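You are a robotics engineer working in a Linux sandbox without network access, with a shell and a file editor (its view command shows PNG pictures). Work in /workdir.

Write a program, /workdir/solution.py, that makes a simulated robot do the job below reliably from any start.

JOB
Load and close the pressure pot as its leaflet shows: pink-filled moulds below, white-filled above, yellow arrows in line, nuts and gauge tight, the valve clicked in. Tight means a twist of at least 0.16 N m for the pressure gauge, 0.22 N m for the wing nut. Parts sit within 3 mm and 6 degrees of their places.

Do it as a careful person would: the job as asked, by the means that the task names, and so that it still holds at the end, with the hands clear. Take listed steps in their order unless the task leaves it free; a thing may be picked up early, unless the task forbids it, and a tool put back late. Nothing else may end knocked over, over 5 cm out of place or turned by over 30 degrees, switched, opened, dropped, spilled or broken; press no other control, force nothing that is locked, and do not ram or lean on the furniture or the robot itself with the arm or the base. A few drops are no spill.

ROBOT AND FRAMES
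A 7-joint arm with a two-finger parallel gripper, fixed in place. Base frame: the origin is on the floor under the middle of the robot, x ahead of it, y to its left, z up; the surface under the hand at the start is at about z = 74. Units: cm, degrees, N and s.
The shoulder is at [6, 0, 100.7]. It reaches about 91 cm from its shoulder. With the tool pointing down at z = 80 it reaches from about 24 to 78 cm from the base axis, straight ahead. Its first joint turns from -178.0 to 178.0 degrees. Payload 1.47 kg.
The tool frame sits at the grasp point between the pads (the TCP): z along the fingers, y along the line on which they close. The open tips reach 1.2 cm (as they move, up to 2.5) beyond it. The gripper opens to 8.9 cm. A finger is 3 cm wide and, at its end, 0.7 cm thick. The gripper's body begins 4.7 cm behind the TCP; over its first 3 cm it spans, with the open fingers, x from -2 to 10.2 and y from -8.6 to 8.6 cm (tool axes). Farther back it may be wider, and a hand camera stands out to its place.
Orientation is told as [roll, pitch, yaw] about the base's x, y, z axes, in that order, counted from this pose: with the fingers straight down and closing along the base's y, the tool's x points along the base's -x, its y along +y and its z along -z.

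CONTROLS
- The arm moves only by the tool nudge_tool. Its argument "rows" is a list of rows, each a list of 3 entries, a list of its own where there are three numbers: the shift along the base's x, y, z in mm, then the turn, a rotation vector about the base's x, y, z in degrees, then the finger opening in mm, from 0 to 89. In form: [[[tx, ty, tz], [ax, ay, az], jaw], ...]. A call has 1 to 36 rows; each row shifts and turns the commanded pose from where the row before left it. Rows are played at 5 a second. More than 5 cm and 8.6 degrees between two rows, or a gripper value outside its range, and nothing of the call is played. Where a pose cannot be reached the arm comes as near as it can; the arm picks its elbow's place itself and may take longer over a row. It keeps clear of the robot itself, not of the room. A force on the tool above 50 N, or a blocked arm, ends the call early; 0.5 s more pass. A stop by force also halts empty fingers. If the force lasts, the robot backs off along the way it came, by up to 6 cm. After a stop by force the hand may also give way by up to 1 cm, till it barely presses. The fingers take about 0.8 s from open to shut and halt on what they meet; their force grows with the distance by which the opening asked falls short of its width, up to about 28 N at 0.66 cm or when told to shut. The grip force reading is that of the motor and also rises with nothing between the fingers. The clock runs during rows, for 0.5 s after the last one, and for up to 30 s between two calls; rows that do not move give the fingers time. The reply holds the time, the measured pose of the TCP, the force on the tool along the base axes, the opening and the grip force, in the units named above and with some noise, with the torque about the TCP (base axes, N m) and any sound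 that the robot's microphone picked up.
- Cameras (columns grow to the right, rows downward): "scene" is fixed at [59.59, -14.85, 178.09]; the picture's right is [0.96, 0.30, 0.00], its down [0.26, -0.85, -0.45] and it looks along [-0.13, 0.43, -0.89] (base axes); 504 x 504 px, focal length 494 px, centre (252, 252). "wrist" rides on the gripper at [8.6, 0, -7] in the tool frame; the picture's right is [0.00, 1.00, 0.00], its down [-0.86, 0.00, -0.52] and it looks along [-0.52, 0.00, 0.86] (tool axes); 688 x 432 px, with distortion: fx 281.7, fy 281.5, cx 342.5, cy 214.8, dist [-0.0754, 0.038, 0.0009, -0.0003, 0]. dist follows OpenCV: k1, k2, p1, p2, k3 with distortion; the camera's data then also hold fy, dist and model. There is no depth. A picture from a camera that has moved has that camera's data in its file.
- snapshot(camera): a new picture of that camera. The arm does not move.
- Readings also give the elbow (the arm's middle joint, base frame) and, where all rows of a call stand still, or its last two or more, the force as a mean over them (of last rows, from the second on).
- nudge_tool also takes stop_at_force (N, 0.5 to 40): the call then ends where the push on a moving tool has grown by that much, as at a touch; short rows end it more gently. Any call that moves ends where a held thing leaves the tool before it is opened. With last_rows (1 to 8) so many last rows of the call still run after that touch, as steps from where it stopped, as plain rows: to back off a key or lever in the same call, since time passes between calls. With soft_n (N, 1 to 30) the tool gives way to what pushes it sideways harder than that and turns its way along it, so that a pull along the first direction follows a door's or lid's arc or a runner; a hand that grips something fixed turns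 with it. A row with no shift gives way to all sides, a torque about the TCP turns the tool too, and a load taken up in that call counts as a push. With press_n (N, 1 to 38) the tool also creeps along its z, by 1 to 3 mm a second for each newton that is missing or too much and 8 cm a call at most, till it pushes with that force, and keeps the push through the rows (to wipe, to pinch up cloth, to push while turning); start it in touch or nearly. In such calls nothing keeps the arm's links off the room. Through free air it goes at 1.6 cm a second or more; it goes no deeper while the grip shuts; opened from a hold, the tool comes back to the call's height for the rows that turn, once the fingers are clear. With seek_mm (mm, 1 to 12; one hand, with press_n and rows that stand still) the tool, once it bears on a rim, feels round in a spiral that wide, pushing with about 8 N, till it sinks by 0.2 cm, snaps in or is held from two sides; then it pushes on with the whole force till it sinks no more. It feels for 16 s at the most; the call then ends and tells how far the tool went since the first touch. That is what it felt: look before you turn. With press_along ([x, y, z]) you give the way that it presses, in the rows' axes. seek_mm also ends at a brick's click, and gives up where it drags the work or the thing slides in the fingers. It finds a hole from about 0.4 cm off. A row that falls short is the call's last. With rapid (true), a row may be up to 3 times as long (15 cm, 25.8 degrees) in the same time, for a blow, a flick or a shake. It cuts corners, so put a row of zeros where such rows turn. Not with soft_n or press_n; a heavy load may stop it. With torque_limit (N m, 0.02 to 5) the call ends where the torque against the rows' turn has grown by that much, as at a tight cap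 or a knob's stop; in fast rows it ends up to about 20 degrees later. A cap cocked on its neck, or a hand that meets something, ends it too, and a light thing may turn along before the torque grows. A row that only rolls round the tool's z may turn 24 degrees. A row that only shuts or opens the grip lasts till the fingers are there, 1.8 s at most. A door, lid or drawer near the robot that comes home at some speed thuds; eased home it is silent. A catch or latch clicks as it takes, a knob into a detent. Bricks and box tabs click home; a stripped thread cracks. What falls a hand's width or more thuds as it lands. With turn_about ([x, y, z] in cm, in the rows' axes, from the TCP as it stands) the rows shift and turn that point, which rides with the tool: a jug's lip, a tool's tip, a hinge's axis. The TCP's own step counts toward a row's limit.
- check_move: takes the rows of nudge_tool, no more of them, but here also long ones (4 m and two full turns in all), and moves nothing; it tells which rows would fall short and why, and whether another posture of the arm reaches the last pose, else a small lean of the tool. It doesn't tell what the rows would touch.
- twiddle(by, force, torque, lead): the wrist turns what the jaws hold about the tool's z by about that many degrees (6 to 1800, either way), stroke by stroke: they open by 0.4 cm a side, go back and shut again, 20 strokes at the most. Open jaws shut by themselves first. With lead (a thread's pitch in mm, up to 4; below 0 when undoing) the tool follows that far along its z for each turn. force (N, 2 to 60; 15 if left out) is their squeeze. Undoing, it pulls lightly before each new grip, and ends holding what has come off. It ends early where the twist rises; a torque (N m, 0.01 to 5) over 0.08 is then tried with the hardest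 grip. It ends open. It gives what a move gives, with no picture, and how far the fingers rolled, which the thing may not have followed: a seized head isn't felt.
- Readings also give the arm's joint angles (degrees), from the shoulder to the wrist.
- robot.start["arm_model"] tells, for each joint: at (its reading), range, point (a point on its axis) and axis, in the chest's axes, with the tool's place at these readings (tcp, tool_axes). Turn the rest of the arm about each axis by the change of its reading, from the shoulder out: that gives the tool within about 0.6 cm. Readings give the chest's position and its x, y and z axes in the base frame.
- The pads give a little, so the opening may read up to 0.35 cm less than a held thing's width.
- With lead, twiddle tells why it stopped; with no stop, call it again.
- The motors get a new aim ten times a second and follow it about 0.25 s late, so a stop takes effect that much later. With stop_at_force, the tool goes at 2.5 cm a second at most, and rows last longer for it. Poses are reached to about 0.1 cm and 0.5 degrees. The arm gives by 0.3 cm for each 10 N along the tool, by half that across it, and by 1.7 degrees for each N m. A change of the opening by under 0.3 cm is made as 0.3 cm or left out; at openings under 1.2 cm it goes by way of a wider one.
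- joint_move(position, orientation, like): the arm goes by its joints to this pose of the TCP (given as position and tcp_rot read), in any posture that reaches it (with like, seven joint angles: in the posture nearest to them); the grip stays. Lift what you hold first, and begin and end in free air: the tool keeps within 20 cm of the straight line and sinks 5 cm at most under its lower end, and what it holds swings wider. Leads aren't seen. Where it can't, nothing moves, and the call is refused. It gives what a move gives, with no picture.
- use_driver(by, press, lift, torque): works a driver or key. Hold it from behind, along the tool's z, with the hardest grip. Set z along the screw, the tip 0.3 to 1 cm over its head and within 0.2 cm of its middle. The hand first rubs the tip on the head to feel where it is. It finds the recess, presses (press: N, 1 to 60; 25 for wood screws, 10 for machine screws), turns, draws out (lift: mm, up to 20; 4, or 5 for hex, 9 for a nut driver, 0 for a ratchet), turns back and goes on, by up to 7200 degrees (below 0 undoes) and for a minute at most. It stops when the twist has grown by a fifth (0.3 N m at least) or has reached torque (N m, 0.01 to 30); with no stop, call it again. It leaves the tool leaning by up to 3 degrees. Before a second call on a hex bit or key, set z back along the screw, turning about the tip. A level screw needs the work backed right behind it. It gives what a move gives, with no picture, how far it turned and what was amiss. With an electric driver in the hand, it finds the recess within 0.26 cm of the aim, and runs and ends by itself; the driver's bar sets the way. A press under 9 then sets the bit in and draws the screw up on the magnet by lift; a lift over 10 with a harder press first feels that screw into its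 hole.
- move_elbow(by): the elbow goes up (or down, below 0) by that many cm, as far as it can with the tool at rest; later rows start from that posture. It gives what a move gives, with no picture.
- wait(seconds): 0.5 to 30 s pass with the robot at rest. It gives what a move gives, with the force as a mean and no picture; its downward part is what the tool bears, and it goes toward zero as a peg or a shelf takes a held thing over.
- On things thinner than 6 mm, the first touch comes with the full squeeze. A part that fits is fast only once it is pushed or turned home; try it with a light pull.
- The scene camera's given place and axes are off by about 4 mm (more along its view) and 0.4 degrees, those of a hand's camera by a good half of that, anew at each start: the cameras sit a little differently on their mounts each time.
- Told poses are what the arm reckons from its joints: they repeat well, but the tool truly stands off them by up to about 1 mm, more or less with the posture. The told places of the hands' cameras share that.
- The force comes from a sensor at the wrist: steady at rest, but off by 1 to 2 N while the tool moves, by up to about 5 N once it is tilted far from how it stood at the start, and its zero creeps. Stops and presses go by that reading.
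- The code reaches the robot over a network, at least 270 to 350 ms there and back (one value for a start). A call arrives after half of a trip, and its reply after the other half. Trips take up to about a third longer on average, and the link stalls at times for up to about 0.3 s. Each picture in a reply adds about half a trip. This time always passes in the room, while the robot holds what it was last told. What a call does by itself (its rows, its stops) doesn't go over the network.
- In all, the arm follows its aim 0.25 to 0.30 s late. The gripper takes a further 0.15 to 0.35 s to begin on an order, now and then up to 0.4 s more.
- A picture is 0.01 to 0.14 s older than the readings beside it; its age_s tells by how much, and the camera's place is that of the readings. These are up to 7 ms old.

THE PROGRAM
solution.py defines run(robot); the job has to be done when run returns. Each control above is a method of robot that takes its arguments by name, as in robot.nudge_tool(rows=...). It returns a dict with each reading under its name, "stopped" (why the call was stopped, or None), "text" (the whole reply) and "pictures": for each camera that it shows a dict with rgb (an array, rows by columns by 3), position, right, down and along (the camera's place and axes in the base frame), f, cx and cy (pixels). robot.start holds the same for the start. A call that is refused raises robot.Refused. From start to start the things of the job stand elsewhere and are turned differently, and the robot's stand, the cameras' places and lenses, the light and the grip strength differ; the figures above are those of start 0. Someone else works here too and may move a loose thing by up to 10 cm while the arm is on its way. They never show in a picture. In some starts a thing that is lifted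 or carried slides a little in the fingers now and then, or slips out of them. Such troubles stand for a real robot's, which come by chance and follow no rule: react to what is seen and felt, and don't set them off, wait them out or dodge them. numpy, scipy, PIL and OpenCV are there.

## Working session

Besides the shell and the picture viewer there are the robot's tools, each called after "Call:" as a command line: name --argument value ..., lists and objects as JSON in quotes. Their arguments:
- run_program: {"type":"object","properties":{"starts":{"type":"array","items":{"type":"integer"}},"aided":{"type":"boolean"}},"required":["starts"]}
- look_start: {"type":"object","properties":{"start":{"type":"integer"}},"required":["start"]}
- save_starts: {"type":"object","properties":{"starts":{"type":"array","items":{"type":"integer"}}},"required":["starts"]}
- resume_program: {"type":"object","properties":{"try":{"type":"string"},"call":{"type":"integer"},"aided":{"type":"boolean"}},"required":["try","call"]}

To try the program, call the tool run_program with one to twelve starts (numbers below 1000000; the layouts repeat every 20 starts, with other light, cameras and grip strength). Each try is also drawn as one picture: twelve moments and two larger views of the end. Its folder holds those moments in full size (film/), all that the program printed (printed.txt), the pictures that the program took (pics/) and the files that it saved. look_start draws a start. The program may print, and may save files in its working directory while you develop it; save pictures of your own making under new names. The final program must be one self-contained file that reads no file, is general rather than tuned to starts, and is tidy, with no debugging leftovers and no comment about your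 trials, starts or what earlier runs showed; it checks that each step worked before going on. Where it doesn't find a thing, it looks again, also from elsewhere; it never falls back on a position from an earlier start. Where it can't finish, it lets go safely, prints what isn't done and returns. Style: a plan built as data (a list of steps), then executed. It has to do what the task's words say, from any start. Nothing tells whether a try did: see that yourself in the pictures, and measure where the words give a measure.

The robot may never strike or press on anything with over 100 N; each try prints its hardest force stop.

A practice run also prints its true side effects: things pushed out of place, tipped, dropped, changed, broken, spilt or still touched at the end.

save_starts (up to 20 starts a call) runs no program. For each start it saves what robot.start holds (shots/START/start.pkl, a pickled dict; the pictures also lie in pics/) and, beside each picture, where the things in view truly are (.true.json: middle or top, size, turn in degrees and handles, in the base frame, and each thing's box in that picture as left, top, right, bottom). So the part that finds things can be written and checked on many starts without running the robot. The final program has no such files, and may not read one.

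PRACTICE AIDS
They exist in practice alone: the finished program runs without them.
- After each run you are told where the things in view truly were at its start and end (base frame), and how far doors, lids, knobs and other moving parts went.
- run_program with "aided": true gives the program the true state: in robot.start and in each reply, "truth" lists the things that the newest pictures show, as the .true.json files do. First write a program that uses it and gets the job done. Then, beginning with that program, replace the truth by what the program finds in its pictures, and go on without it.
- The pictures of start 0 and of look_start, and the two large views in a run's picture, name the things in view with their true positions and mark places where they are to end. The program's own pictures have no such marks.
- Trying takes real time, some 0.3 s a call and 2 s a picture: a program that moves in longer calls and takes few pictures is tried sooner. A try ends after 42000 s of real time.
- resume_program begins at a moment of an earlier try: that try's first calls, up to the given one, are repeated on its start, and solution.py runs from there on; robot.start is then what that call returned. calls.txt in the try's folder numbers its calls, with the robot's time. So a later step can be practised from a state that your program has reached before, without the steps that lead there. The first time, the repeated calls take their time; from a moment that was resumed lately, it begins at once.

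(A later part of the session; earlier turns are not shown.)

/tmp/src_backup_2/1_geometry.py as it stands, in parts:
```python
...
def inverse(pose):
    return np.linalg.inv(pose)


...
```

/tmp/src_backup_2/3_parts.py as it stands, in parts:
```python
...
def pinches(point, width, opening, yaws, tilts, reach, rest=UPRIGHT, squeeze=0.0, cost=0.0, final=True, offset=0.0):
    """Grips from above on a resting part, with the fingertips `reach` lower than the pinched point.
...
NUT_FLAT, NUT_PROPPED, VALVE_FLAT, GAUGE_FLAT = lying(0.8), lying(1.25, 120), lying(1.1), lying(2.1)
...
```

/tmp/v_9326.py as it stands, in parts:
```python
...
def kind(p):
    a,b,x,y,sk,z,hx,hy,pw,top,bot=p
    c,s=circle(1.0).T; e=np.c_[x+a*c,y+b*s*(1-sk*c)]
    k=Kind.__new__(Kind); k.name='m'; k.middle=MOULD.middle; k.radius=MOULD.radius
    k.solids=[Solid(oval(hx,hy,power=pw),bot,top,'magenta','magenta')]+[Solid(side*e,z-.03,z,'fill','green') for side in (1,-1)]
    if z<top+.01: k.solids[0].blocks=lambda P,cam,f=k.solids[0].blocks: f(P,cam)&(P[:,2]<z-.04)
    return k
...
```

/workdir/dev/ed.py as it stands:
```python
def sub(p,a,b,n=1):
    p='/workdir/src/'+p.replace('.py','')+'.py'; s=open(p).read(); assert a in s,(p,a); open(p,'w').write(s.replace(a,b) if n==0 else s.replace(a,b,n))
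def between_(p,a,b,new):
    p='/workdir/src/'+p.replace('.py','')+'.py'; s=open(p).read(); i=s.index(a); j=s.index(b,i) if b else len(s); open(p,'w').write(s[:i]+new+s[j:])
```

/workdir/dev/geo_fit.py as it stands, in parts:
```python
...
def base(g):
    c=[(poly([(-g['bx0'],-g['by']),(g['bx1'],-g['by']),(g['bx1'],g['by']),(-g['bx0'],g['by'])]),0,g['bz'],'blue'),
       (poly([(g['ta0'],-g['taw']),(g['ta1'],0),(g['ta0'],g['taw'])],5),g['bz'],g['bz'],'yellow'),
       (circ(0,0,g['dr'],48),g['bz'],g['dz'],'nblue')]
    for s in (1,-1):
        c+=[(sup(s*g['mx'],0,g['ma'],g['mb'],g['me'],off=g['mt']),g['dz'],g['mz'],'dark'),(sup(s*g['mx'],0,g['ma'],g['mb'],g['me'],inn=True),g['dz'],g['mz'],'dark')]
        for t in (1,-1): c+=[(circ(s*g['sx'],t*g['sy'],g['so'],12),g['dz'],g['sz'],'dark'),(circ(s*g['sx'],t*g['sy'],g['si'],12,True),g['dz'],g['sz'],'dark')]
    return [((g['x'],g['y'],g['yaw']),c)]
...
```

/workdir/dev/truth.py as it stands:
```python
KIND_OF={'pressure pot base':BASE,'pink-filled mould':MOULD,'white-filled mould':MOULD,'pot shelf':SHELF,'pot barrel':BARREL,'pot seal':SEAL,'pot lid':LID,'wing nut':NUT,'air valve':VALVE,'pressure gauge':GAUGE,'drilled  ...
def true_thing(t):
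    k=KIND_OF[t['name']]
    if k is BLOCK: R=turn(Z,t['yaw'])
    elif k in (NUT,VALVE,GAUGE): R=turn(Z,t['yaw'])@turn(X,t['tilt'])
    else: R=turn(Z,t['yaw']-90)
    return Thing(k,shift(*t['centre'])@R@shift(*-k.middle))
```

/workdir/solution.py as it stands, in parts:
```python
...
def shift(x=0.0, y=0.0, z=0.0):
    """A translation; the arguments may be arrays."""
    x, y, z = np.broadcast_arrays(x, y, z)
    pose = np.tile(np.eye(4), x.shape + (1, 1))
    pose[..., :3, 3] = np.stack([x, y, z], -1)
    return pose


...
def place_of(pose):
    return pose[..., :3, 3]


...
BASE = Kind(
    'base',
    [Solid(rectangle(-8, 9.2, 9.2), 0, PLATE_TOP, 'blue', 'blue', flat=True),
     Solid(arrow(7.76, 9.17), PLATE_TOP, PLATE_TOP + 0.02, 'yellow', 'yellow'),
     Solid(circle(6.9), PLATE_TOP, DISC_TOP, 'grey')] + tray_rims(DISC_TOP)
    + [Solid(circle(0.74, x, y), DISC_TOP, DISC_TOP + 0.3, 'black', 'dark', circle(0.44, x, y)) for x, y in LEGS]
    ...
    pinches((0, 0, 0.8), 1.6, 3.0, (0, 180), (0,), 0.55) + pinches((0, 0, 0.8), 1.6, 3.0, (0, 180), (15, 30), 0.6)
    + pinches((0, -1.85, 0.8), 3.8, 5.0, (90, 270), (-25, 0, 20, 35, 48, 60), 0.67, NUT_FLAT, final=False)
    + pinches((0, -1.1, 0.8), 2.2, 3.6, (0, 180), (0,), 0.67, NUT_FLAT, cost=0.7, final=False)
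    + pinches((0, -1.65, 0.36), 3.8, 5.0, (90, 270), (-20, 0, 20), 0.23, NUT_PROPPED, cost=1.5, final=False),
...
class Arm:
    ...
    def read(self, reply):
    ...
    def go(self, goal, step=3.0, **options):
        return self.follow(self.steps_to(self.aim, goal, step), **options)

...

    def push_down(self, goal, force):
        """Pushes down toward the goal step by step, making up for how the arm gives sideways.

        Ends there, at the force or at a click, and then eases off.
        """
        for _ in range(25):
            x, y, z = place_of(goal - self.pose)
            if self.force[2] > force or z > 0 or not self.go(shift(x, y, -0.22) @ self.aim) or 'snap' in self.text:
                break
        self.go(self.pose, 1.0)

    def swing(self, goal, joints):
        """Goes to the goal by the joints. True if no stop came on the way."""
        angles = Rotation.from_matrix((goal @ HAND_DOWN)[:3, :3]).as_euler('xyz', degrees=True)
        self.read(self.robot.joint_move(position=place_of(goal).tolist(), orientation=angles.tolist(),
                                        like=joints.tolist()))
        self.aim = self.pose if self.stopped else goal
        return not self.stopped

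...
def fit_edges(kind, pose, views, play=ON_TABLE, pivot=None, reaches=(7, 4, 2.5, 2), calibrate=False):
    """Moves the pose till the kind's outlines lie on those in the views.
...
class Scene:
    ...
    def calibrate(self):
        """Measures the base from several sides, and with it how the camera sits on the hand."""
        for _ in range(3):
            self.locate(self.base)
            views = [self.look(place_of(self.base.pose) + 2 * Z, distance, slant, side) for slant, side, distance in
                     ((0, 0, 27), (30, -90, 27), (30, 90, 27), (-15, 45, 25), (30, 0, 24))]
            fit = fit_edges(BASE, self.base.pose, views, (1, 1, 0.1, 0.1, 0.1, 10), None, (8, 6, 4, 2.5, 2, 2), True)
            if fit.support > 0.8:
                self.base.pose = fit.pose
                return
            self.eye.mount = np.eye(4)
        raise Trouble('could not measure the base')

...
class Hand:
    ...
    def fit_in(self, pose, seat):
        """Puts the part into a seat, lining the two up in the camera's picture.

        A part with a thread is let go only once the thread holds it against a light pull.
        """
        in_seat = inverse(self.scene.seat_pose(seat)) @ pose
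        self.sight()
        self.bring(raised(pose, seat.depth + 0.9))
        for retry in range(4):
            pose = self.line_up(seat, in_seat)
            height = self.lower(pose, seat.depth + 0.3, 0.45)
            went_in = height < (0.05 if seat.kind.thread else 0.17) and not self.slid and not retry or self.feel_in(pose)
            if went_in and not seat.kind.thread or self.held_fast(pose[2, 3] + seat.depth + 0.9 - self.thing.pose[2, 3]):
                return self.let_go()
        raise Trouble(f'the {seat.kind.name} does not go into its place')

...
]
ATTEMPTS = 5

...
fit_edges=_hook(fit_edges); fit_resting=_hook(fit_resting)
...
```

```bash
cd /workdir && cp -r src /tmp/src_backup_2 && cat > /tmp/q.py <<'E'
for yaw in (90,270):
    g=pinches((0,-1.85,0.8),3.8,5.0,(yaw,),(60,),0.67,NUT_FLAT)[0]
    print(yaw,'nut z in tool',inverse(g.pose)[:3,2].round(2))
E
dev/v < /tmp/q.py; cat src/7_planner.py; cat src/6_room.py
```

```text
90 nut z in tool [ 0.5  -0.    0.87]
270 nut z in tool [-0.5   0.   -0.87]
# ---------------------------------------------------------------- choosing grips

Carry = namedtuple('Carry', 'cost grip goal final')
CARRY_COST = 3.0


class Planner:
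    """Finds how to bring a part to its seat: at once, or by putting it down and taking it anew.

    `shunned` holds the tool's poses at which a grip has failed.
    """

    def __init__(self, mover):
        self.mover = mover
        self.shunned = []

    def grip_costs(self, grips, poses, relief):
        """The cost of each grip (columns) on a part at each pose (rows); infinite where it can't be done."""
        tools = poses[:, None] @ np.array([grip.pose for grip in grips])
        usable = (tools[..., 2, 2] < -0.42) & (np.abs(tools[..., 2, 1]) < 0.3)
        costs = np.full(usable.shape, np.inf)
        openings = np.array([grip.opening for grip in grips])
        for opening in np.unique(openings):
            chosen = usable & (openings == opening)
            if chosen.any():
                margin, joints, spare = self.mover.rate(tools[chosen], hand_skin(opening), relief)
                tight = np.interp(margin, Relief.MARGINS, (3.0, 1.0, 0.3, 0.0, 0.0))
                awkward = 12 / np.maximum(spare, 1) + np.abs(joints[:, 4]) / 120
                costs[chosen] = np.where(margin < 0, np.inf, tight + awkward)
        tilt, slant = angle_between(tools[..., :3, 2], -Z), angle_between(place_of(tools @ CAMERA - tools), Z)
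        costs += np.maximum(tilt - 45, 0) / 15 + np.maximum(slant - 70, 0) / 15
        for failed in self.shunned:
            costs += 2 * ((apart(tools, failed) < 1) & (angle_between(tools[..., :3, 0], failed[:3, 0]) < 10))
        return costs

    def free_spots(self, kind, relief, table):
        """A few roomy spots on the table, well within reach."""
        points = np.c_[tuple(grid(np.arange(-20, 80, 2.0), np.arange(-60, 80, 2.0)))]
        reach = length(points - self.mover.chain.shoulder[:2])
        depth = np.array([cv2.pointPolygonTest(table, point.tolist(), True) for point in points])
        low, tall = (cv2.distanceTransform((relief.layers[0] * relief.STEP <= height).astype(np.uint8), cv2.DIST_L2, 3)
                     [relief.cells(points)] * relief.CELL for height in (0, 4))
        worth = np.minimum(low, 9) + np.minimum(tall, 20) / 2 + np.minimum(depth, 10) - np.abs(reach - 52) / 3
        worth[(low < kind.radius + 1) | (depth < kind.radius * 0.7)] = -np.inf
        spots = []
        while len(spots) < 3 and np.isfinite(worth.max()):
            spots.append(points[worth.argmax()])
            worth[length(points - spots[-1]) < 7] = -np.inf
        return spots

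    def relocation(self, thing, relief, table):
        """A carry that only brings a thing to a roomy spot, lying as it does, if need be in a rough grip."""
        kind, middle = thing.kind, thing.middle
        lie = shift(-middle[0], -middle[1], -thing.lowest) @ thing.pose
        grips = list(kind.grips)
        if kind.small:
            grips += pinches((0, 0, 1.1), 0.0, round(2 * kind.radius + 0.7, 1), ALL_ROUND, (0, 20, 35, 50, 62), 0.95, lie,
                             cost=3, final=False)
        stages = [shift(*spot, TABLE) @ turn(Z, np.arange(0, 360, 20)) @ lie for spot in self.free_spots(kind, relief, table)]
        if not stages:
            raise Trouble('there is no room on the table')
        stages = np.concatenate(stages)
        costs = (self.grip_costs(grips, thing.pose[None], relief) + self.grip_costs(grips, stages, relief)
                 + [grip.cost for grip in grips])
        goal, grip = np.unravel_index(costs.argmin(), costs.shape)
        if not np.isfinite(costs[goal, grip]):
            raise Trouble(f'there is no way to take hold of the {kind.name}')
        return Carry(costs[goal, grip], grips[grip], stages[goal], False)

    def next_carry(self, thing, seats, relief, table):
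        """The first carry of the cheapest way from where the thing lies to one of the poses `seats`.

        What lies askew is first laid flat, and a larger part is never tipped farther than it lies.
        """
        kind = thing.kind
        own = np.array([grip.cost for grip in kind.grips]) + CARRY_COST
        here = self.grip_costs(kind.grips, thing.pose[None], relief)[0] + own
        seated = self.grip_costs(kind.grips, seats, relief) + [0 if grip.final else np.inf for grip in kind.grips]
        direct = here + seated + 4 * CARRY_COST * (thing.fallen and thing.pose[2, 2] < 0.97)
        options = [(direct, seats, True)]
        spots = self.free_spots(kind, relief, table) if direct.min() > 3 * CARRY_COST else []
        if spots:
            rests = [rest for rest in kind.stages if kind.small or rest[2, 2] > thing.pose[2, 2] - 0.5]
            stages = np.concatenate([shift(*spot, TABLE) @ turn(Z, np.arange(0, 360, 20)) @ rest @ shift(*-kind.middle * [1, 1, 0])
                                     for spot in spots for rest in rests])
            staged = self.grip_costs(kind.grips, stages, relief)
            to_go = (staged + own + seated.min(0)).min(1)
            for _ in range(2):
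                to_go = np.minimum(to_go, (staged + own + (staged + to_go[:, None]).min(0)).min(1))
            options.append((here + staged + to_go[:, None], stages, False))
        costs, goals, final = min(options, key=lambda option: option[0].min())
        goal, grip = np.unravel_index(costs.argmin(), costs.shape)
        if not np.isfinite(costs[goal, grip]):
            return self.relocation(thing, relief, table)
        return Carry(costs[goal, grip], kind.grips[grip], goals[goal], final)


# ---------------------------------------------------------------- free space

class Relief:
    """The heights of the known things over the table, widened by several margins."""

    CELL, STEP = 0.2, 0.125
    CORNER, SIZE = np.array([-50.0, -90.0]), (900, 1100)
    MARGINS = (0.0, 0.3, 0.7, 1.5, 3.0)

    def __init__(self, things):
        heights = np.zeros(self.SIZE, np.uint8)
        for thing in things:
            points = carry(thing.pose, thing.kind.skin)
            levels = np.clip(np.round((points[:, 2] - TABLE) / self.STEP), 1, 220).astype(np.uint8)
            np.maximum.at(heights, self.cells(points), levels)
        self.layers = []
        for margin in self.MARGINS:
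            size = 2 * int(np.ceil(margin / self.CELL)) + 1
            wide = cv2.dilate(heights, cv2.getStructuringElement(cv2.MORPH_ELLIPSE, (size, size)))
            self.layers.append(np.where(wide > 0, wide + np.uint8(margin / self.STEP), 0))

    def cells(self, points):
        index = ((points[..., :2] - self.CORNER) / self.CELL).astype(np.int32)
        return np.clip(index[..., 0], 0, self.SIZE[0] - 1), np.clip(index[..., 1], 0, self.SIZE[1] - 1)

    def height(self, points):
        """The height of the highest thing under the points."""
        return TABLE + self.STEP * self.layers[0][self.cells(points)].max()

    def margin(self, points):
        """The widest margin that each set of points (n, m, 3) keeps; -1 where it would touch."""
        result = np.full(len(points), -1.0)
        cells, levels = self.cells(points), (points[..., 2] - TABLE) / self.STEP
        for margin, layer in zip(self.MARGINS, self.layers):
            result[np.all(levels > layer[cells] + 0.7, 1)] = margin
        return result


BALL = np.vstack([[0, 0, -1.0], np.c_[circle(0.7)[::3], np.full(8, -0.7)], np.c_[circle(1.0)[::2], np.zeros(12)]])


def link_points(chain, joints):
    """Points under the wrist and the forearm."""
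    places = chain.forward(joints)[1]
    centres = np.stack([places[:, 6], places[:, 5], (places[:, 5] * 2 + places[:, 3]) / 3], 1)
    return (centres[:, :, None] + 5.5 * BALL).reshape(len(joints), -1, 3)


class Mover:
    """Moves the hand through the free space over the table."""

    def __init__(self, arm):
        self.arm, self.chain = arm, arm.chain

    def rate(self, poses, hand, relief):
        """The margin that the arm keeps at each pose, its joint angles there and their degrees to spare."""
        joints, spare = self.chain.solve(poses)
        margin = np.full(len(poses), -1.0)
        for batch in np.array_split(np.flatnonzero(spare > 8), len(poses) // 400 + 1):
            if len(batch):
                points = np.concatenate([carry(poses[batch], hand), link_points(self.chain, joints[batch])], 1)
                margin[batch] = relief.margin(points)
        return margin, joints, spare

    def ascents(self, pose, joints, heights):
        """For each height, a pose over this one that the arm reaches (drawn in if need be), or None."""
        level, pull = grid(heights, [0, 3, 6, 10, 15])
        inward = unit((self.chain.shoulder - place_of(pose)) * [1, 1, 0])
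        poses = shift(pull * inward[0], pull * inward[1], np.maximum(level - pose[2, 3], 0)) @ pose
        solved, spare = self.chain.solve(poses, joints)
        good = (spare > 3).reshape(len(heights), -1)
        first = np.arange(len(heights)) * good.shape[1] + good.argmax(1)
        return [(poses[i], solved[i]) if ok else None for i, ok in zip(first, good.any(1))]

    def way_up(self, pose, top):
        """Poses from a low pose to one over it, straight up at first."""
        knee = raised(pose, min(top[2, 3] - pose[2, 3], 3.0))
        legs = [self.arm.steps_to(a, b, 2.0) for a, b in ((pose, knee), (knee, top)) if apart(a, b) > 0.01]
        return np.concatenate([[pose]] + legs)

    def route(self, goal, relief, body):
        """The lowest way up, across by the joints, and down on which the points `body` keep well clear."""
        joints, spare = self.chain.solve(goal[None])
        if spare[0] < 0:
            raise Trouble('the place is out of reach')
        heights, best = TABLE + np.arange(8, 40, 2.0), None
        for up, down in zip(self.ascents(self.arm.aim, self.arm.joints, heights), self.ascents(goal, joints[0], heights)):
            if up is None or down is None:
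                continue
            rise, fall = self.way_up(self.arm.aim, up[0]), self.way_up(goal, down[0])
            path = np.linspace(up[1], down[1], int(np.abs(up[1] - down[1]).max() / 2) + 8)
            points = np.concatenate([carry(self.chain.forward(path)[0], body), link_points(self.chain, path)], 1)
            margin = min(relief.margin(points).min(), (points[..., 2].min() - TABLE) / 5)
            slanted = [pose for way in (rise, fall) for pose in way if length(place_of(pose - way[0])[:2]) > 0.1]
            if slanted:
                margin = min(margin, 2 * relief.margin(carry(np.array(slanted), body)).min())
            if best is None or margin > best[0]:
                best = margin, rise[1:], path, fall[-2::-1]
            if margin >= 1.5:
                break
        if best is None or best[0] < 0.3:
            raise Trouble('there is no free way for the arm')
        return best[1:]

    def cross(self, path):
        """Follows a straight line in the joints, in pieces on which the tool stays near its chord. True if no stop came."""
        poses = self.chain.forward(path)[0]
        places, half = place_of(poses), len(path) // 2
        bulge = length(places - np.linspace(places[0], places[-1], len(path))).max()
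        if bulge < 16 and places[:, 2].min() > places[[0, -1], 2].min() - 3:
            try:
                return self.arm.swing(poses[-1], path[-1])
            except self.arm.robot.Refused:
                if half < 6:
                    raise
        return self.cross(path[:half + 1]) and self.cross(path[half:])

    def travel(self, goal, relief, opening=None, load=None):
        """Takes the hand to the goal: empty, with the jaws going to `opening`, or with the points `load` in it."""
        arm = self.arm
        body = hand_skin(round(arm.width, 1) if opening is None else max(opening, arm.jaw))
        rise, path, fall = self.route(goal, relief, body if load is None else np.vstack([body, load]))
        done = arm.follow(rise)
        if done and opening is not None and opening > arm.jaw:
            arm.set_jaw(opening)
        done = done and self.cross(path)
        if done and opening is not None and opening < arm.jaw:
            arm.set_jaw(opening)
        if not (done and arm.follow(fall, stop_at_force=12)):
            raise Trouble(arm.stopped)

    def viewpoint(self, target, distance, relief, slant=0, side=0):
        """A free pose from which the wrist camera sees the target, about `slant` degrees off the vertical
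        and turned about `side` degrees from the outward direction."""
        outward = heading(target - self.chain.shoulder)
        yaw, lean, scale = grid(np.arange(-150, 151, 15), [-30, -15, 0, 15, 30], [1, 1.2, 1.5])
        poses = turn(Z, outward + 180 + yaw) @ turn(Y, 31 - lean) @ HAND_DOWN
        cameras = poses @ CAMERA
        poses[:, :3, 3] = target - cameras[:, :3, 2] * distance * scale[:, None] - place_of(cameras)
        margin, _, spare = self.rate(poses, hand_skin(WIDE_OPEN), relief)
        cost = np.abs(yaw - side) / 60 + np.abs(lean - slant) / 20 + 4 * (scale - 1) + 10 / np.maximum(spare, 1)
        cost[(margin < 3) | (poses[:, 2, 3] < TABLE + 5)] = np.inf
        if not np.isfinite(cost.min()):
            raise Trouble('there is no place to look from')
        return poses[cost.argmin()]
```

```bash
cd /workdir && cat > /tmp/e.py <<'E'
exec(open('/workdir/dev/ed.py').read())
sub('3_parts',"""    + pinches((0, -1.85, 0.8), 3.8, 5.0, (90, 270), (-25, 0, 20, 35, 48, 60), 0.67, NUT_FLAT, final=False)
""","""    + pinches((0, -1.85, 0.8), 3.8, 5.0, (90, 270), (-25, 0, 20), 0.67, NUT_FLAT, final=False)
    + pinches((0, -2.0, 0.8), 3.8, 5.0, (90,), (35, 48, 60), 0.67, NUT_FLAT, final=False)
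    + pinches((0, -1.62, 0.8), 3.8, 5.0, (270,), (35, 48, 60), 0.67, NUT_FLAT, final=False)
""")
sub('8_scene',"""fit_edges(BASE, self.base.pose, views, (1, 1, 0.1, 0.1, 0.1, 10), None, (8, 6, 4, 2.5, 2, 2), True)
            if fit.support > 0.8:""","""fit_edges(BASE, self.base.pose, views, reaches=(8, 6, 4, 2.5, 2, 2), calibrate=True)
            if fit.support > 0.7:""")
sub('9_hand',"height < (0.05 if seat.kind.thread else 0.17) and","height < (0.05 if seat.kind.thread else 0.21) and")
between_('4_arm','    def push_down','    def swing','''    def push_down(self, goal, force):
        """Pushes down toward the goal step by step, making up for how the arm gives sideways.

        Ends there, at the force, or once a part that has clicked bears firmly, and then eases off.
        """
        for _ in range(25):
            x, y, z = place_of(goal - self.pose)
            if self.force[2] > force or z > 0 or not self.go(shift(x, y, -0.22) @ self.aim):
                break
            if 'snap' in self.text:
                force = min(force, self.force[2] + 7)
        self.go(self.pose, 1.0)

''')
sub('b_job','ATTEMPTS = 5','ATTEMPTS = 8')
E
python3 /tmp/e.py && cat dev/build.py && python3 dev/build.py && grep -n "def margin" -A3 solution.py | head
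```

```text
#!/usr/bin/env python3
"""build.py [final] [last=N] [from=RUN:STEP]"""
import sys,glob,pickle,json,numpy as np
a=dict(x.split('=') if '=' in x else (x,1) for x in sys.argv[1:])
s=''.join(open(f).read() for f in sorted(glob.glob('/workdir/src/*.py')))
if 'final' not in a:
    st=None; call=0
    if 'from' in a:
        r,i=a['from'].split(':'); d=glob.glob(f'/workdir/runs/{r}*')[0]; st=pickle.load(open(d+'/meta.pkl','rb'))['states'][int(i)]; call=st['call']; print('resume',d.split('/')[-1],'call',call)
        st=json.loads(json.dumps(st,default=lambda o:o.tolist()))
    s+='\n\nSTATE=%r\nCALL0=%d\nLAST=%s\n'%(st,call,a.get('last',99))+open('/workdir/dev/truth.py').read()+open('/workdir/dev/shim.py').read()
    if 'extra' in a: s+=open(a['extra']).read()
compile(s,'s','exec'); open('/workdir/solution.py','w').write(s)
1014:    def margin(self, points):
1015-        """The widest margin that each set of points (n, m, 3) keeps; -1 where it would touch."""
1016-        result = np.full(len(points), -1.0)
1017-        cells, levels = self.cells(points), (points[..., 2] - TABLE) / self.STEP
```

Call:
run_program --starts '[238,259,260,281,302,323,345,366]' --aided true

```text
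start 238: the program ran to its end; ended at 3562 s after 1825 calls; force stops 0; side effects: none; picture: runs/028_start238/film.png
truly, at the start (base frame, cm): pressure pot base middle [43.2, 38.8, 79.4], turned -43.0 degrees; pot shelf middle [21.1, 31.6, 76.9], turned -44.0 degrees; pink-filled mould middle [1.4, 50.6, 74.8], turned 29.0 degrees; pink-filled mould middle [60.6, 32.6, 74.8], turned -116.0 degrees; white-filled mould middle [29.5, 18.5, 74.8], turned -46.0 degrees; white-filled mould middle [36.1, 25.3, 74.8], turned -67.0 degrees; pot barrel middle [29.7, 51.6, 77.7], turned 45.0 degrees; pot seal middle [12.5, 69.0, 74.5], turned -64.0 degrees; pot lid middle [47.8, 12.7, 75.4], turned 45.0 degrees; pressure gauge middle [55.4, 24.5, 76.7], turned -45.0 degrees; air valve middle [62.7, 8.0, 75.1], turned -148.0 degrees; wing nut middle [71.5, 22.5, 74.8], turned -35.0 degrees; wing nut middle [69.8, 4.0, 74.8], turned -40.0 degrees; wing nut middle [57.8, 2.1, 74.8], turned 94.0 degrees; wing nut middle [64.0, -0.8, 74.8], turned 173.0 degrees
truly, at the end (base frame, cm): pressure pot base middle [43.2, 38.8, 79.4], turned -43.0 degrees; pot shelf middle [43.6, 39.3, 78.7], turned -43.0 degrees; pink-filled mould middle [41.3, 37.0, 76.6], turned -43.0 degrees; pot barrel middle [43.6, 39.4, 78.9], turned 32.0 degrees; pot seal middle [43.6, 39.3, 82.5], turned 145.0 degrees; pot lid middle [43.6, 39.4, 84.5], turned -44.0 degrees; pressure gauge middle [55.4, 24.5, 76.7], turned -45.0 degrees; air valve middle [62.7, 8.0, 75.1], turned -148.0 degrees; wing nut middle [18.1, 59.2, 74.8], turned -77.0 degrees; wing nut middle [15.8, 53.9, 74.8], turned -54.0 degrees; wing nut middle [10.0, 51.9, 74.8], turned 179.0 degrees;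 wing nut middle [64.0, -0.8, 74.8], turned 173.0 degrees; pressure pot leaflet middle [66.3, 50.8, 87.3], turned -48.0 degrees; drilled block middle [57.6, 22.3, 74.9], turned -45.0 degrees
Stopped: the wing nut does not come to lie so that it can be fitted. N ['11:the fingers did not get hold of the wing nut', '11:the wing nut does not come to lie so that it can be fitted', '11:the wing nut does not come to lie so that it can be fitted', '11:the fingers did not get hold of the wing nut', '11:the wing nut does not come to lie so that it can be fitted', '11:the wing nut does not come to lie so that it can be fitted', '11:the wing nut does not come to lie so that it can be fitted', '11:the wing nut does not come to lie so that it can be fitted']

start 259: the program ran to its end; ended at 4903 s after 2251 calls; force stops 0; side effects: none; picture: runs/028_start259/film.png
truly, at the start (base frame, cm): pressure pot base middle [42.8, 42.4, 79.4], turned -41.0 degrees; pot shelf middle [15.5, 43.8, 76.9], turned -38.0 degrees; pink-filled mould middle [19.4, 26.9, 74.8], turned -36.0 degrees; pink-filled mould middle [36.5, 23.9, 74.8], turned -43.0 degrees; white-filled mould middle [29.8, 20.5, 74.8], turned -42.0 degrees; white-filled mould middle [29.4, 35.7, 74.8], turned -40.0 degrees; pot barrel middle [28.8, 56.2, 77.7], turned 48.0 degrees; pot seal middle [0.7, 64.0, 74.5], turned 29.0 degrees; pot lid middle [47.7, 12.9, 75.4], turned -50.0 degrees; pressure gauge middle [61.1, 29.4, 75.8], turned -40.0 degrees; air valve middle [64.8, 39.4, 75.1], turned -9.0 degrees; wing nut middle [35.7, 5.0, 74.8], turned 112.0 degrees; wing nut middle [59.3, 5.6, 74.8], turned 17.0 degrees; wing nut middle [68.7, 1.4, 74.8], turned 135.0 degrees; wing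 nut middle [76.0, 7.8, 74.8], turned -90.0 degrees
truly, at the end (base frame, cm): pressure pot base middle [42.8, 42.4, 79.4], turned -41.0 degrees; pot shelf middle [43.2, 42.8, 78.7], turned -41.0 degrees; pink-filled mould middle [41.0, 40.3, 76.6], turned -41.0 degrees; pot barrel middle [43.2, 42.9, 78.9], turned 6.0 degrees; pot seal middle [43.2, 42.8, 82.5], turned 45.0 degrees; pot lid middle [43.2, 42.9, 84.5], turned -41.0 degrees; pressure gauge middle [61.1, 29.4, 75.8], turned -40.0 degrees; air valve middle [64.8, 39.4, 75.1], turned -9.0 degrees; wing nut middle [41.0, 52.3, 84.9], turned 70.0 degrees; wing nut middle [45.3, 33.3, 84.9], turned 68.0 degrees; wing nut middle [52.9, 42.1, 84.9], turned 58.0 degrees; wing nut middle [14.9, 53.7, 74.8], turned 40.0 degrees; pressure pot leaflet middle [50.3, 66.9, 87.3], turned -49.0 degrees; drilled block middle [54.1, 25.8, 74.9], turned -45.0 degrees
Stopped: the fingers did not get hold of the wing nut. Not done: put a ['11:stopped in row 4: the held thing left the tool; the commande', '11:the wing nut slipped out', '13:stopped in row 4: the held thing left the tool; the commande', '13:the wing nut slipped out', '15:the wing nut does not come to lie so that it can be fitted', '15:the wing nut does not come to lie so that it can be fitted', '15:the fingers did not get hold of the wing nut', '17:stopped in row 1: the held thing left the tool; the commande']

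start 260: the program ran to its end; ended at 3053 s after 1477 calls; force stops 1, the hardest at 64 N; side effects: none; picture: runs/028_start260/film.png
truly, at the start (base frame, cm): pressure pot base middle [47.8, 49.3, 79.4], turned 135.0 degrees; pot shelf middle [17.4, 48.1, 76.9], turned -46.0 degrees; pink-filled mould middle [23.3, 36.2, 74.8], turned -40.0 degrees; pink-filled mould middle [40.7, 33.2, 74.8], turned 52.0 degrees; white-filled mould middle [34.1, 26.1, 74.8], turned -42.0 degrees; white-filled mould middle [34.3, 39.7, 74.8], turned -16.0 degrees; pot barrel middle [33.2, 63.6, 77.7], turned 42.0 degrees; pot seal middle [16.2, 77.1, 74.5], turned 152.0 degrees; pot lid middle [50.1, 17.0, 75.4], turned -136.0 degrees; pressure gauge middle [62.6, 42.8, 75.8], turned -6.0 degrees; air valve middle [75.5, 40.7, 75.1], turned -19.0 degrees; wing nut middle [63.9, -2.7, 74.8], turned 30.0 degrees; wing nut middle [72.8, 27.5, 74.8], turned 137.0 degrees; wing nut middle [60.5, 3.6, 74.8], turned 104.0 degrees; wing nut middle [77.7, 22.8, 74.8], turned 2.0 degrees
truly, at the end (base frame, cm): pressure pot base middle [47.8, 49.3, 79.4], turned 135.0 degrees; pot shelf middle [47.3, 48.9, 78.7], turned 136.0 degrees; pink-filled mould middle [45.0, 46.4, 76.6], turned -44.0 degrees; pot barrel middle [47.3, 48.7, 78.9], turned 116.0 degrees; pot seal middle [47.5, 48.7, 82.5], turned 151.0 degrees; pot lid middle [47.3, 48.9, 84.5], turned 135.0 degrees; pressure gauge middle [62.6, 42.8, 75.8], turned -6.0 degrees; air valve middle [75.5, 40.7, 75.1], turned -19.0 degrees; wing nut middle [63.9, -2.7, 74.8], turned 30.0 degrees; wing nut middle [45.9, 58.5, 84.9], turned 118.0 degrees; wing nut middle [58.9, 16.4, 74.8], turned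 -82.0 degrees; wing nut middle [48.8, 39.2, 84.9], turned 33.0 degrees; pressure pot leaflet middle [60.1, 72.0, 87.3], turned -40.0 degrees; drilled block middle [61.2, 32.9, 74.9], turned -45.0 degrees
Stopped: the fingers did not get hold of the wing nut. Not done: put a ['11:stopped in row 1: the held thing left the tool; the commande', '11:the wing nut slipped out', '11:the held thing left the tool; the commanded pose is now the ', '11:the wing nut slipped out', '11:stopped in row 7: the held thing left the tool; the commande', '11:the wing nut slipped out', '11:the fingers did not get hold of the wing nut', '11:the held thing left the tool; the commanded pose is now the ']

start 281: the program ran to its end; ended at 2507 s after 1210 calls; force stops 0; side effects: none; picture: runs/028_start281/film.png
truly, at the start (base frame, cm): pressure pot base middle [55.6, 19.4, 79.4], turned -101.0 degrees; pot shelf middle [36.5, 41.6, 76.9], turned -71.0 degrees; pink-filled mould middle [34.9, 24.6, 74.8], turned -89.0 degrees; pink-filled mould middle [41.6, 14.0, 74.8], turned -94.0 degrees; white-filled mould middle [33.0, 12.7, 74.8], turned -90.0 degrees; white-filled mould middle [41.6, 26.0, 74.8], turned -85.0 degrees; pot barrel middle [57.0, 40.9, 77.7], turned 4.0 degrees; pot seal middle [44.9, 63.7, 74.5], turned 136.0 degrees; pot lid middle [42.1, -4.9, 75.4], turned -74.0 degrees; pressure gauge middle [68.8, -23.5, 75.8], turned -146.0 degrees; air valve middle [65.2, -6.7, 75.1], turned -103.0 degrees; wing nut middle [41.3, -18.5, 74.8], turned -178.0 degrees; wing nut middle [63.9, -0.7, 74.8], turned 140.0 degrees; wing nut middle [60.0, -10.8, 74.8], turned -165.0 degrees; wing nut middle [73.7, -12.4, 74.8], turned -123.0 degrees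; drilled block middle [56.5, 0.0, 74.9], turned -90.0 degrees
truly, at the end (base frame, cm): pressure pot base middle [55.6, 19.4, 79.4], turned -101.0 degrees; pot shelf middle [56.3, 19.3, 78.7], turned -101.0 degrees; pink-filled mould middle [52.9, 19.9, 76.6], turned 78.0 degrees; pot barrel middle [56.3, 19.3, 78.9], turned -141.0 degrees; pot lid middle [56.3, 19.3, 84.5], turned -101.0 degrees; pressure gauge middle [68.8, -23.4, 75.9], turned -145.0 degrees; air valve middle [65.2, -6.7, 75.1], turned -103.0 degrees; wing nut middle [41.3, -18.5, 74.8], turned -178.0 degrees; wing nut middle [43.9, 47.9, 74.8], turned 141.0 degrees; wing nut middle [59.7, -14.2, 74.7], turned -122.0 degrees; wing nut middle [73.7, -12.4, 74.8], turned -123.0 degrees; pressure pot leaflet middle [82.7, 24.7, 87.3], turned -92.0 degrees; drilled block middle [56.5, 0.0, 74.9], turned -90.0 degrees
Stopped: stopped in row 4: the force on the tool changed by as much as ['9:the held thing left the tool; the commanded pose is now the ', '9:the seal slipped out', '11:the wing nut slipped out', '11:stopped in row 4: the held thing left the tool; the commande', '11:the wing nut slipped out', '11:stopped in row 5: the held thing left the tool; the commande', '11:the wing nut slipped out', '11:stopped in row 4: the held thing left the tool; the commande']

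start 302: the program ran to its end; ended at 4433 s after 2111 calls; force stops 0; side effects: none; picture: runs/028_start302/film.png
truly, at the start (base frame, cm): pressure pot base middle [50.6, 35.3, 79.4], turned -50.0 degrees; pot shelf middle [19.8, 34.1, 76.9], turned -57.0 degrees; pink-filled mould middle [27.6, 21.0, 74.8], turned -44.0 degrees; pink-filled mould middle [43.3, 16.2, 74.8], turned -76.0 degrees; white-filled mould middle [35.5, 11.3, 74.8], turned 145.0 degrees; white-filled mould middle [36.4, 28.8, 74.8], turned -38.0 degrees; pot barrel middle [33.2, 47.0, 77.7], turned 47.0 degrees; pot seal middle [17.7, 68.1, 74.5], turned 179.0 degrees; pot lid middle [55.5, 4.8, 75.4], turned -46.0 degrees; pressure gauge middle [81.0, 19.7, 75.8], turned 15.0 degrees; air valve middle [76.5, 10.9, 75.1], turned -151.0 degrees; wing nut middle [64.5, -13.2, 74.8], turned 98.0 degrees; wing nut middle [69.0, -2.4, 74.8], turned -6.0 degrees; wing nut middle [89.9, 7.9, 74.8], turned 60.0 degrees; wing nut middle [67.9, 23.2, 74.8], turned 79.0 degrees
truly, at the end (base frame, cm): pressure pot base middle [50.6, 35.3, 79.4], turned -50.0 degrees; pot shelf middle [51.1, 35.6, 78.7], turned 130.0 degrees; pot barrel middle [51.2, 35.6, 78.9], turned 56.0 degrees; pot seal middle [51.2, 35.6, 82.5], turned 54.0 degrees; pot lid middle [51.1, 35.6, 84.5], turned -50.0 degrees; pressure gauge middle [81.0, 19.7, 75.8], turned 15.0 degrees; air valve middle [76.5, 10.9, 75.1], turned -151.0 degrees; wing nut middle [64.5, -13.2, 74.8], turned 98.0 degrees; wing nut middle [64.0, 0.1, 74.8], turned -29.0 degrees; wing nut middle [89.9, 7.9, 74.8], turned 60.0 degrees; wing nut middle [22.0, 58.0, 74.8], turned -28.0 degrees; pressure pot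 leaflet middle [62.4, 55.1, 87.3], turned -50.0 degrees; drilled block middle [61.2, 18.7, 74.9], turned -45.0 degrees
Stopped: the wing nut does not come to lie so that it can be fitted. N ['11:the wing nut does not come to lie so that it can be fitted', '11:the wing nut does not come to lie so that it can be fitted', '11:the wing nut does not come to lie so that it can be fitted', '11:the wing nut does not come to lie so that it can be fitted', '11:the wing nut does not come to lie so that it can be fitted', '11:the wing nut does not come to lie so that it can be fitted', '11:the wing nut does not come to lie so that it can be fitted', '11:the wing nut does not come to lie so that it can be fitted']

start 323: the program ran to its end; ended at 4551 s after 2118 calls; force stops 1, the hardest at 50 N; side effects: none; picture: runs/028_start323/film.png
truly, at the start (base frame, cm): pressure pot base middle [49.1, 43.3, 79.4], turned -52.0 degrees; pot shelf middle [21.4, 42.0, 76.9], turned -50.0 degrees; pink-filled mould middle [25.0, 26.7, 74.8], turned -47.0 degrees; pink-filled mould middle [44.7, 21.1, 74.8], turned 42.0 degrees; white-filled mould middle [36.9, 24.0, 74.8], turned 72.0 degrees; white-filled mould middle [32.1, 34.1, 74.8], turned -53.0 degrees; pot barrel middle [33.2, 55.1, 77.7], turned 45.0 degrees; pot seal middle [9.5, 67.8, 74.5], turned 103.0 degrees; pot lid middle [55.6, 5.6, 75.4], turned 139.0 degrees; pressure gauge middle [61.8, 19.0, 75.8], turned -7.0 degrees; air valve middle [67.3, 30.6, 75.1], turned -19.0 degrees; wing nut middle [71.6, -0.3, 74.8], turned 169.0 degrees; wing nut middle [77.2, 24.0, 74.8], turned -87.0 degrees; wing nut middle [62.2, 37.0, 74.8], turned -119.0 degrees; wing nut middle [64.9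, -13.2, 74.8], turned -72.0 degrees
truly, at the end (base frame, cm): pressure pot base middle [49.1, 43.3, 79.4], turned -52.0 degrees; pot shelf middle [49.6, 43.6, 78.7], turned 128.0 degrees; pot barrel middle [49.7, 43.7, 78.9], turned 69.0 degrees; pot seal middle [49.8, 43.6, 82.5], turned 21.0 degrees; pot lid middle [49.7, 43.7, 84.5], turned -53.0 degrees; pressure gauge middle [61.8, 19.0, 75.8], turned -7.0 degrees; air valve middle [67.3, 30.6, 75.1], turned -19.0 degrees; wing nut middle [20.3, 49.0, 74.8], turned 144.0 degrees; wing nut middle [49.8, 33.9, 84.9], turned -153.0 degrees; wing nut middle [49.5, 53.4, 84.9], turned 122.0 degrees; wing nut middle [64.9, -13.2, 74.8], turned -72.0 degrees; pressure pot leaflet middle [66.0, 61.1, 87.3], turned -49.0 degrees; drilled block middle [61.1, 24.5, 74.9], turned -42.0 degrees
Stopped: the fingers did not get hold of the wing nut. Not done: put a ['2:the mould does not go into its place', '2:the mould does not go into its place', '2:the held thing left the tool; the commanded pose is now the ', '2:the mould slipped out', '6:the mould does not go into its place', '6:the mould does not go into its place', '6:the mould does not go into its place', '11:the fingers did not get hold of the wing nut']

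start 345: the program ran to its end; ended at 665 s after 307 calls; force stops 0; side effects: none; picture: runs/028_start345/film.png
truly, at the start (base frame, cm): pressure pot base middle [41.9, 40.9, 79.4], turned -55.0 degrees; pot shelf middle [11.4, 41.2, 76.9], turned 135.0 degrees; pink-filled mould middle [18.6, 30.8, 74.8], turned -38.0 degrees; pink-filled mould middle [34.3, 23.9, 74.8], turned -33.0 degrees; white-filled mould middle [26.4, 20.2, 74.8], turned -55.0 degrees; white-filled mould middle [27.1, 33.4, 74.8], turned -44.0 degrees; pot barrel middle [28.3, 55.4, 77.7], turned 44.0 degrees; pot seal middle [4.0, 65.7, 74.5], turned 55.0 degrees; pot lid middle [44.9, 12.4, 75.4], turned -45.0 degrees; pressure gauge middle [71.2, 17.2, 75.8], turned -15.0 degrees; air valve middle [49.9, -0.2, 75.1], turned 36.0 degrees; wing nut middle [60.5, 15.5, 74.8], turned -88.0 degrees; wing nut middle [71.9, 8.7, 74.8], turned -169.0 degrees; wing nut middle [60.9, 34.8, 74.8], turned -25.0 degrees; wing nut middle [62.4, 7.0, 74.8], turned -51.0 degrees; drilled block middle [54.1, 25.8, 74.9], turned -45.0 degrees
truly, at the end (base frame, cm): pressure pot base middle [41.9, 40.9, 79.4], turned -55.0 degrees; pot shelf middle [42.4, 41.3, 78.7], turned 125.0 degrees; pink-filled mould middle [39.7, 39.3, 76.6], turned -55.0 degrees; white-filled mould middle [45.2, 43.2, 79.6], turned 126.0 degrees; white-filled mould middle [39.9, 39.4, 79.6], turned -55.0 degrees; pot barrel middle [17.8, 68.6, 81.5], turned 41.0 degrees; pot seal middle [4.0, 65.7, 74.5], turned 55.0 degrees; pot lid middle [44.9, 12.4, 75.4], turned -45.0 degrees; pressure gauge middle [71.2, 17.2, 75.8], turned -15.0 degrees; air valve middle [49.9, -0.2, 75.1],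 turned 36.0 degrees; wing nut middle [60.5, 15.5, 74.8], turned -88.0 degrees; wing nut middle [71.9, 8.7, 74.8], turned -169.0 degrees; wing nut middle [60.9, 34.8, 74.8], turned -25.0 degrees; wing nut middle [62.4, 7.0, 74.8], turned -51.0 degrees; pressure pot leaflet middle [61.3, 59.5, 87.3], turned -48.0 degrees; drilled block middle [54.1, 25.8, 74.9], turned -45.0 degrees
Stopped: there is no way to take hold of the barrel. Not done: put the ['8:the held thing left the tool; the commanded pose is now the ', '8:the barrel slipped out', '8:the fingers did not get hold of the barrel', '8:the fingers did not get hold of the barrel', '8:the fingers did not get hold of the barrel', '8:the fingers did not get hold of the barrel', '8:the fingers did not get hold of the barrel', '8:there is no way to take hold of the barrel']

start 366: the program ran to its end; ended at 4230 s after 2126 calls; force stops 0; side effects: none; picture: runs/028_start366/film.png
truly, at the start (base frame, cm): pressure pot base middle [42.7, 49.8, 79.4], turned -45.0 degrees; pot shelf middle [15.4, 53.8, 76.9], turned -49.0 degrees; pink-filled mould middle [25.4, 38.9, 74.8], turned -35.0 degrees; pink-filled mould middle [36.1, 37.8, 74.8], turned -52.0 degrees; white-filled mould middle [32.0, 30.6, 74.8], turned -47.0 degrees; white-filled mould middle [28.1, 46.2, 74.8], turned -46.0 degrees; pot barrel middle [29.1, 64.9, 77.7], turned 45.0 degrees; pot seal middle [6.2, 74.5, 74.5], turned 173.0 degrees; pot lid middle [49.7, 25.2, 75.4], turned -40.0 degrees; pressure gauge middle [65.5, 10.5, 75.8], turned -105.0 degrees; air valve middle [51.5, 41.0, 75.1], turned 165.0 degrees; wing nut middle [59.9, 14.5, 74.8], turned -174.0 degrees; wing nut middle [67.2, 40.2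, 74.8], turned -179.0 degrees; wing nut middle [60.6, 3.7, 74.8], turned -154.0 degrees; wing nut middle [55.5, 6.5, 74.8], turned 137.0 degrees
truly, at the end (base frame, cm): pressure pot base middle [42.7, 49.8, 79.4], turned -45.0 degrees; pot shelf middle [43.1, 50.1, 78.7], turned 135.0 degrees; pink-filled mould middle [40.7, 47.9, 76.6], turned 135.0 degrees; white-filled mould middle [40.8, 47.8, 79.6], turned 134.0 degrees; pot barrel middle [43.1, 50.2, 78.9], turned 105.0 degrees; pot seal middle [43.1, 50.2, 82.5], turned 101.0 degrees; pot lid middle [43.2, 50.2, 84.5], turned -45.0 degrees; pressure gauge middle [65.5, 10.5, 75.8], turned -105.0 degrees; air valve middle [51.5, 41.0, 75.1], turned 165.0 degrees; wing nut middle [59.9, 14.5, 74.8], turned -174.0 degrees; wing nut middle [52.0, 21.9, 74.8], turned 116.0 degrees; wing nut middle [60.6, 3.7, 74.8], turned -154.0 degrees; wing nut middle [55.5, 6.5, 74.8], turned 137.0 degrees; pressure pot leaflet middle [52.0, 76.8, 87.3], turned -52.0 degrees; drilled block middle [57.6, 36.4, 74.9], turned -45.0 degrees
Stopped: the wing nut does not come to lie so that it can be fitted. N ['11:the wing nut does not come to lie so that it can be fitted', '11:the wing nut does not come to lie so that it can be fitted', '11:the wing nut does not come to lie so that it can be fitted', '11:the wing nut does not come to lie so that it can be fitted', '11:the wing nut does not come to lie so that it can be fitted', '11:the wing nut does not come to lie so that it can be fitted', '11:the wing nut does not come to lie so that it can be fitted', '11:the wing nut does not come to lie so that it can be fitted']
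```

```bash
cd /workdir && dev/lg 028_start366 11 11 c | cut -c1-170 | head -75
```

```text
STEP 11 put a nut on its stud call 246 t473 cpu50 mb263
   c247 476s joint  > (64.10 38.04 84.00) F(.4 .3 -1.1) Tz-.02 w8.87  
   c248 478s nudge 1r (0 0 -17.9) 0° j89 {sf12} > (64.10 38.05 82.23) F(.8 .7 -1.0) Tz-.01 w8.87  
 = locate (67.10 40.35 74.80) pink0.00 err(-.10 .15 0 -.86)
 = relocation cost1.1 w3.8 final0 tilt 20>20
 = next_carry cost1.1 w3.8 final0 tilt 20>20
   c250 484s nudge 3r (0 0 37.9) 0° j89  > (64.09 38.02 86.04) F(1.0 .6 -1.1) Tz0.01 w8.87  
   c251 486s joint  > (67.08 41.46 85.96) F(.6 .1 -.6) Tz0.03 w8.87  
   c252 488s nudge 1r (0 0 0) 0° j50  > (67.09 41.48 85.97) F(.5 .4 -.4) Tz0.03 w4.99  
   c253 491s nudge 4r (0 0 -67.6) 0° j50 {sf12} > (67.04 41.42 79.19) F(.8 .6 -.1) Tz0.04 w4.99  
  fit#73 pick nut [254] s0.86 n220 d(.03 -.02 0) (-.1 0 1.6) err(-.08 .14 0 .79)
   c255 493s nudge 1r (.5 0 -6.5) 2° j50  > (67.13 41.44 78.63) F(.6 .4 -.3) Tz0.02 w4.99  
   c256 497s nudge 15r (-.4 -.2 -22.2) 0° j50 {sf3} > (67.15 41.41 76.67) F(.1 .1 .4) Tz0.03 w4.99 STOPF15
   c257 498s nudge 1r (0 0 1.7) 0° j50  > (67.15 41.43 76.83) F(.5 .4 -.4) Tz0.03 w4.99  
   c258 500s nudge 1r (0 0 0) 0° j0  > (67.15 41.43 76.86) F(.4 .5 -.5) Tz0.03 w3.81  
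   c259 501s wait {'seconds': .5} > (67.15 41.43 76.86) F(.5 .5 -.5) Tz0.03 w3.81  
   c260 503s nudge 6r (0 0 20.0) 0° j0 {sf4} > (67.14 41.41 78.83) F(.7 .3 -.6) Tz0.03 w3.81  
 > set_down
   c261 506s nudge 7r (0 0 111.6) 0° j0  > (67.12 41.45 89.87) F(.7 .4 -1.0) Tz0.05 w3.81  
   c262 508s joint  > (16.06 65.07 90.06) F(1.0 .3 -.5) Tz0.05 w3.81  
   c263 513s nudge 7r (0 0 -116.4) 0° j0 {sf12} > (15.93 65.09 78.39) F(.8 .5 -.7) Tz0.05 w3.81  
   c264 515s nudge 3r (.7 -.1 -8.3) 0° j0 {sf4} > (16.07 65.08 77.53) F(.8 .6 -.7) Tz0.05 w3.81  
   c265 518s nudge 10r (-.7 0 -14.7) 0° j0 {sf4} > (16.02 65.09 76.86) F(.7 .1 .2) Tz0.03 w3.81 STOPF8
 = lower -.00
   c266 519s nudge 1r (0 0 0) 0° j50  > (16.01 65.10 76.86) F(.7 .3 -.3) Tz0.04 w4.99  
   c267 521s nudge 3r (0 0 23.8) 0° j50  > (16.00 65.05 79.22) F(.9 .6 -.8) Tz0.03 w4.99  
   c268 522s nudge 3r (0 0 47.6) 0° j50  > (16.00 65.06 83.96) F(.7 .7 -.7) Tz0.02 w4.99  
   c269 524s nudge 1r (0 0 0) 0° j89  > (15.99 65.09 83.98) F(.7 .6 -.6) Tz0.03 w8.87  
   c270 526s joint  > (15.52 60.33 84.01) F(1.0 .5 -.5) Tz0.07 w8.87  
   c271 527s nudge 1r (0 0 -17.9) 0° j89 {sf12} > (15.43 60.33 82.25) F(.9 .5 -.6) Tz0.06 w8.87  
 = locate (16.21 63.97 74.80) pink0.00 err(-.19 -.03 0 .13)
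 = relocation cost0.4 w3.8 final0 tilt 0>0
 = next_carry cost0.4 w3.8 final0 tilt 0>0
   c273 533s nudge 3r (0 0 37.9) 0° j89  > (15.49 60.31 86.02) F(.7 .5 -.8) Tz0.05 w8.87  
   c274 535s joint  > (16.28 64.77 86.05) F(.8 .4 -.5) Tz0.00 w8.87  
   c275 536s nudge 1r (0 0 0) 0° j50  > (16.27 64.77 86.05) F(.7 .4 -.4) Tz0.01 w4.99  
   c276 540s nudge 5r (0 0 -71.5) 0° j50 {sf12} > (16.22 64.72 78.90) F(.8 .4 -.1) Tz0.00 w4.96  
  fit#74 pick nut [277] s0.83 n225 d(.03 .11 0) (0 0 0) err(-.16 .08 0 .10)
   c278 542s nudge 1r (.4 1.1 -7.5) 0° j50  > (16.25 64.87 78.19) F(.7 .3 -.1) Tz0.00 w4.99  
   c279 546s nudge 15r (.1 -.4 -21.8) 0° j50 {sf3} > (16.31 64.82 76.30) F(.9 .1 .4) Tz0.02 w4.99 STOPF15
   c280 547s nudge 1r (0 0 1.8) 0° j50  > (16.27 64.82 76.52) F(.8 .5 -.4) Tz-.01 w4.99  
   c281 549s nudge 1r (0 0 0) 0° j0  > (16.27 64.82 76.51) F(.6 .5 -.4) Tz-.01 w3.72  
   c282 550s wait {'seconds': .5} > (16.27 64.82 76.51) F(.7 .5 -.5) Tz-.01 w3.72  
   c283 552s nudge 6r (0 0 20.0) 0° j0 {sf4} > (16.28 64.80 78.42) F(.7 .5 -.8) Tz-.01 w3.72  
 > set_down
   c284 555s nudge 7r (0 0 115.2) 0° j0  > (16.28 64.79 89.94) F(1.2 0 -.9) Tz0.00 w3.72  
   c285 558s joint  > (52.60 22.54 90.01) F(1.0 .3 -.2) Tz0.01 w3.72  
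   c286 564s nudge 7r (0 0 -119.9) 0° j0 {sf12} > (52.67 22.33 77.98) F(.9 .5 -.3) Tz0.00 w3.72  
   c287 566s nudge 3r (-.1 .4 -7.7) 0° j0 {sf4} > (52.66 22.35 77.22) F(1.0 .4 -.2) Tz0.01 w3.72  
   c288 568s nudge 11r (0 .2 -15.1) 0° j0 {sf4} > (52.68 22.41 76.52) F(.9 .3 .2) Tz0.02 w3.72 STOPF8
 = lower .01
   c289 570s nudge 1r (0 0 0) 0° j50  > (52.68 22.41 76.52) F(.9 .4 0) Tz0.02 w4.99  
   c290 571s nudge 3r (0 0 23.4) 0° j50  > (52.68 22.41 78.89) F(1.2 .6 -.3) Tz-.01 w4.99  
   c291 573s nudge 5r (0 0 71.4) 0° j50  > (52.62 22.38 85.99) F(.6 .4 -.5) Tz0.01 w4.99  
   c292 575s nudge 1r (0 0 0) 0° j89  > (52.66 22.40 86.00) F(1.0 .3 -.3) Tz0.01 w8.87  
   c293 577s joint  > (48.63 20.39 86.01) F(1.0 .1 -1.2) Tz0.03 w8.87  
   c294 579s nudge 3r (0 0 -37.8) 0° j89 {sf12} > (48.62 20.44 82.22) F(1.3 .7 -1.0) Tz0.01 w8.87  
 = locate (51.91 21.96 74.80) pink0.00 err(-.09 .06 0 .88)
 = relocation cost0.4 w3.8 final0 tilt 0>0
 = next_carry cost0.4 w3.8 final0 tilt 0>0
   c296 585s nudge 3r (0 0 37.8) 0° j89  > (48.62 20.40 86.00) F(1.2 .7 -.8) Tz-.01 w8.87  
   c297 587s joint  > (52.60 22.34 85.96) F(1.2 .3 -.2) Tz0.01 w8.87  
   c298 589s nudge 1r (0 0 0) 0° j50  > (52.56 22.32 86.05) F(1.0 .3 -.2) Tz0.01 w4.99  
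   c299 592s nudge 5r (0 0 -71.4) 0° j50 {sf12} > (52.52 22.33 78.79) F(1.0 .4 0) Tz0.02 w4.99  
  fit#77 pick nut [300] s0.81 n225 d(.08 .07 0) (0 .1 -1.7) err(-.01 .14 0 -.84)
   c301 594s nudge 1r (1.4 .6 -6.3) 2° j50  > (52.76 22.43 78.30) F(.8 .3 -.2) Tz0.00 w4.99  
   c302 598s nudge 16r (-1.0 -.4 -22.9) 0° j50 {sf3} > (52.54 22.43 76.30) F(.6 .3 .5) Tz0.02 w4.99 STOPF16
   c303 600s nudge 1r (0 0 1.8) 0° j50  > (52.54 22.43 76.52) F(.9 .3 .1) Tz0.00 w4.99  
   c304 602s nudge 1r (0 0 0) 0° j0  > (52.56 22.44 76.50) F(.8 .5 -.2) Tz0.00 w3.72  
   c305 603s wait {'seconds': .5} > (52.56 22.44 76.50) F(.7 .5 -.2) Tz0.00 w3.72  
   c306 605s nudge 6r (0 0 20.0) 0° j0 {sf4} > (52.56 22.40 78.45) F(.8 .3 -.5) Tz0.01 w3.72  
 > set_down
   c307 606s nudge 4r (0 0 55.2) 0° j0  > (52.62 22.37 83.97) F(.9 .4 -.4) Tz0.00 w3.72  
   c308 608s joint  > (52.67 22.37 84.02) F(.9 .6 -.6) Tz0.00 w3.72  
   c309 611s nudge 4r (0 0 -59.9) 0° j0 {sf12} > (52.64 22.37 77.95) F(1.0 .3 -.1) Tz0.02 w3.72  
```

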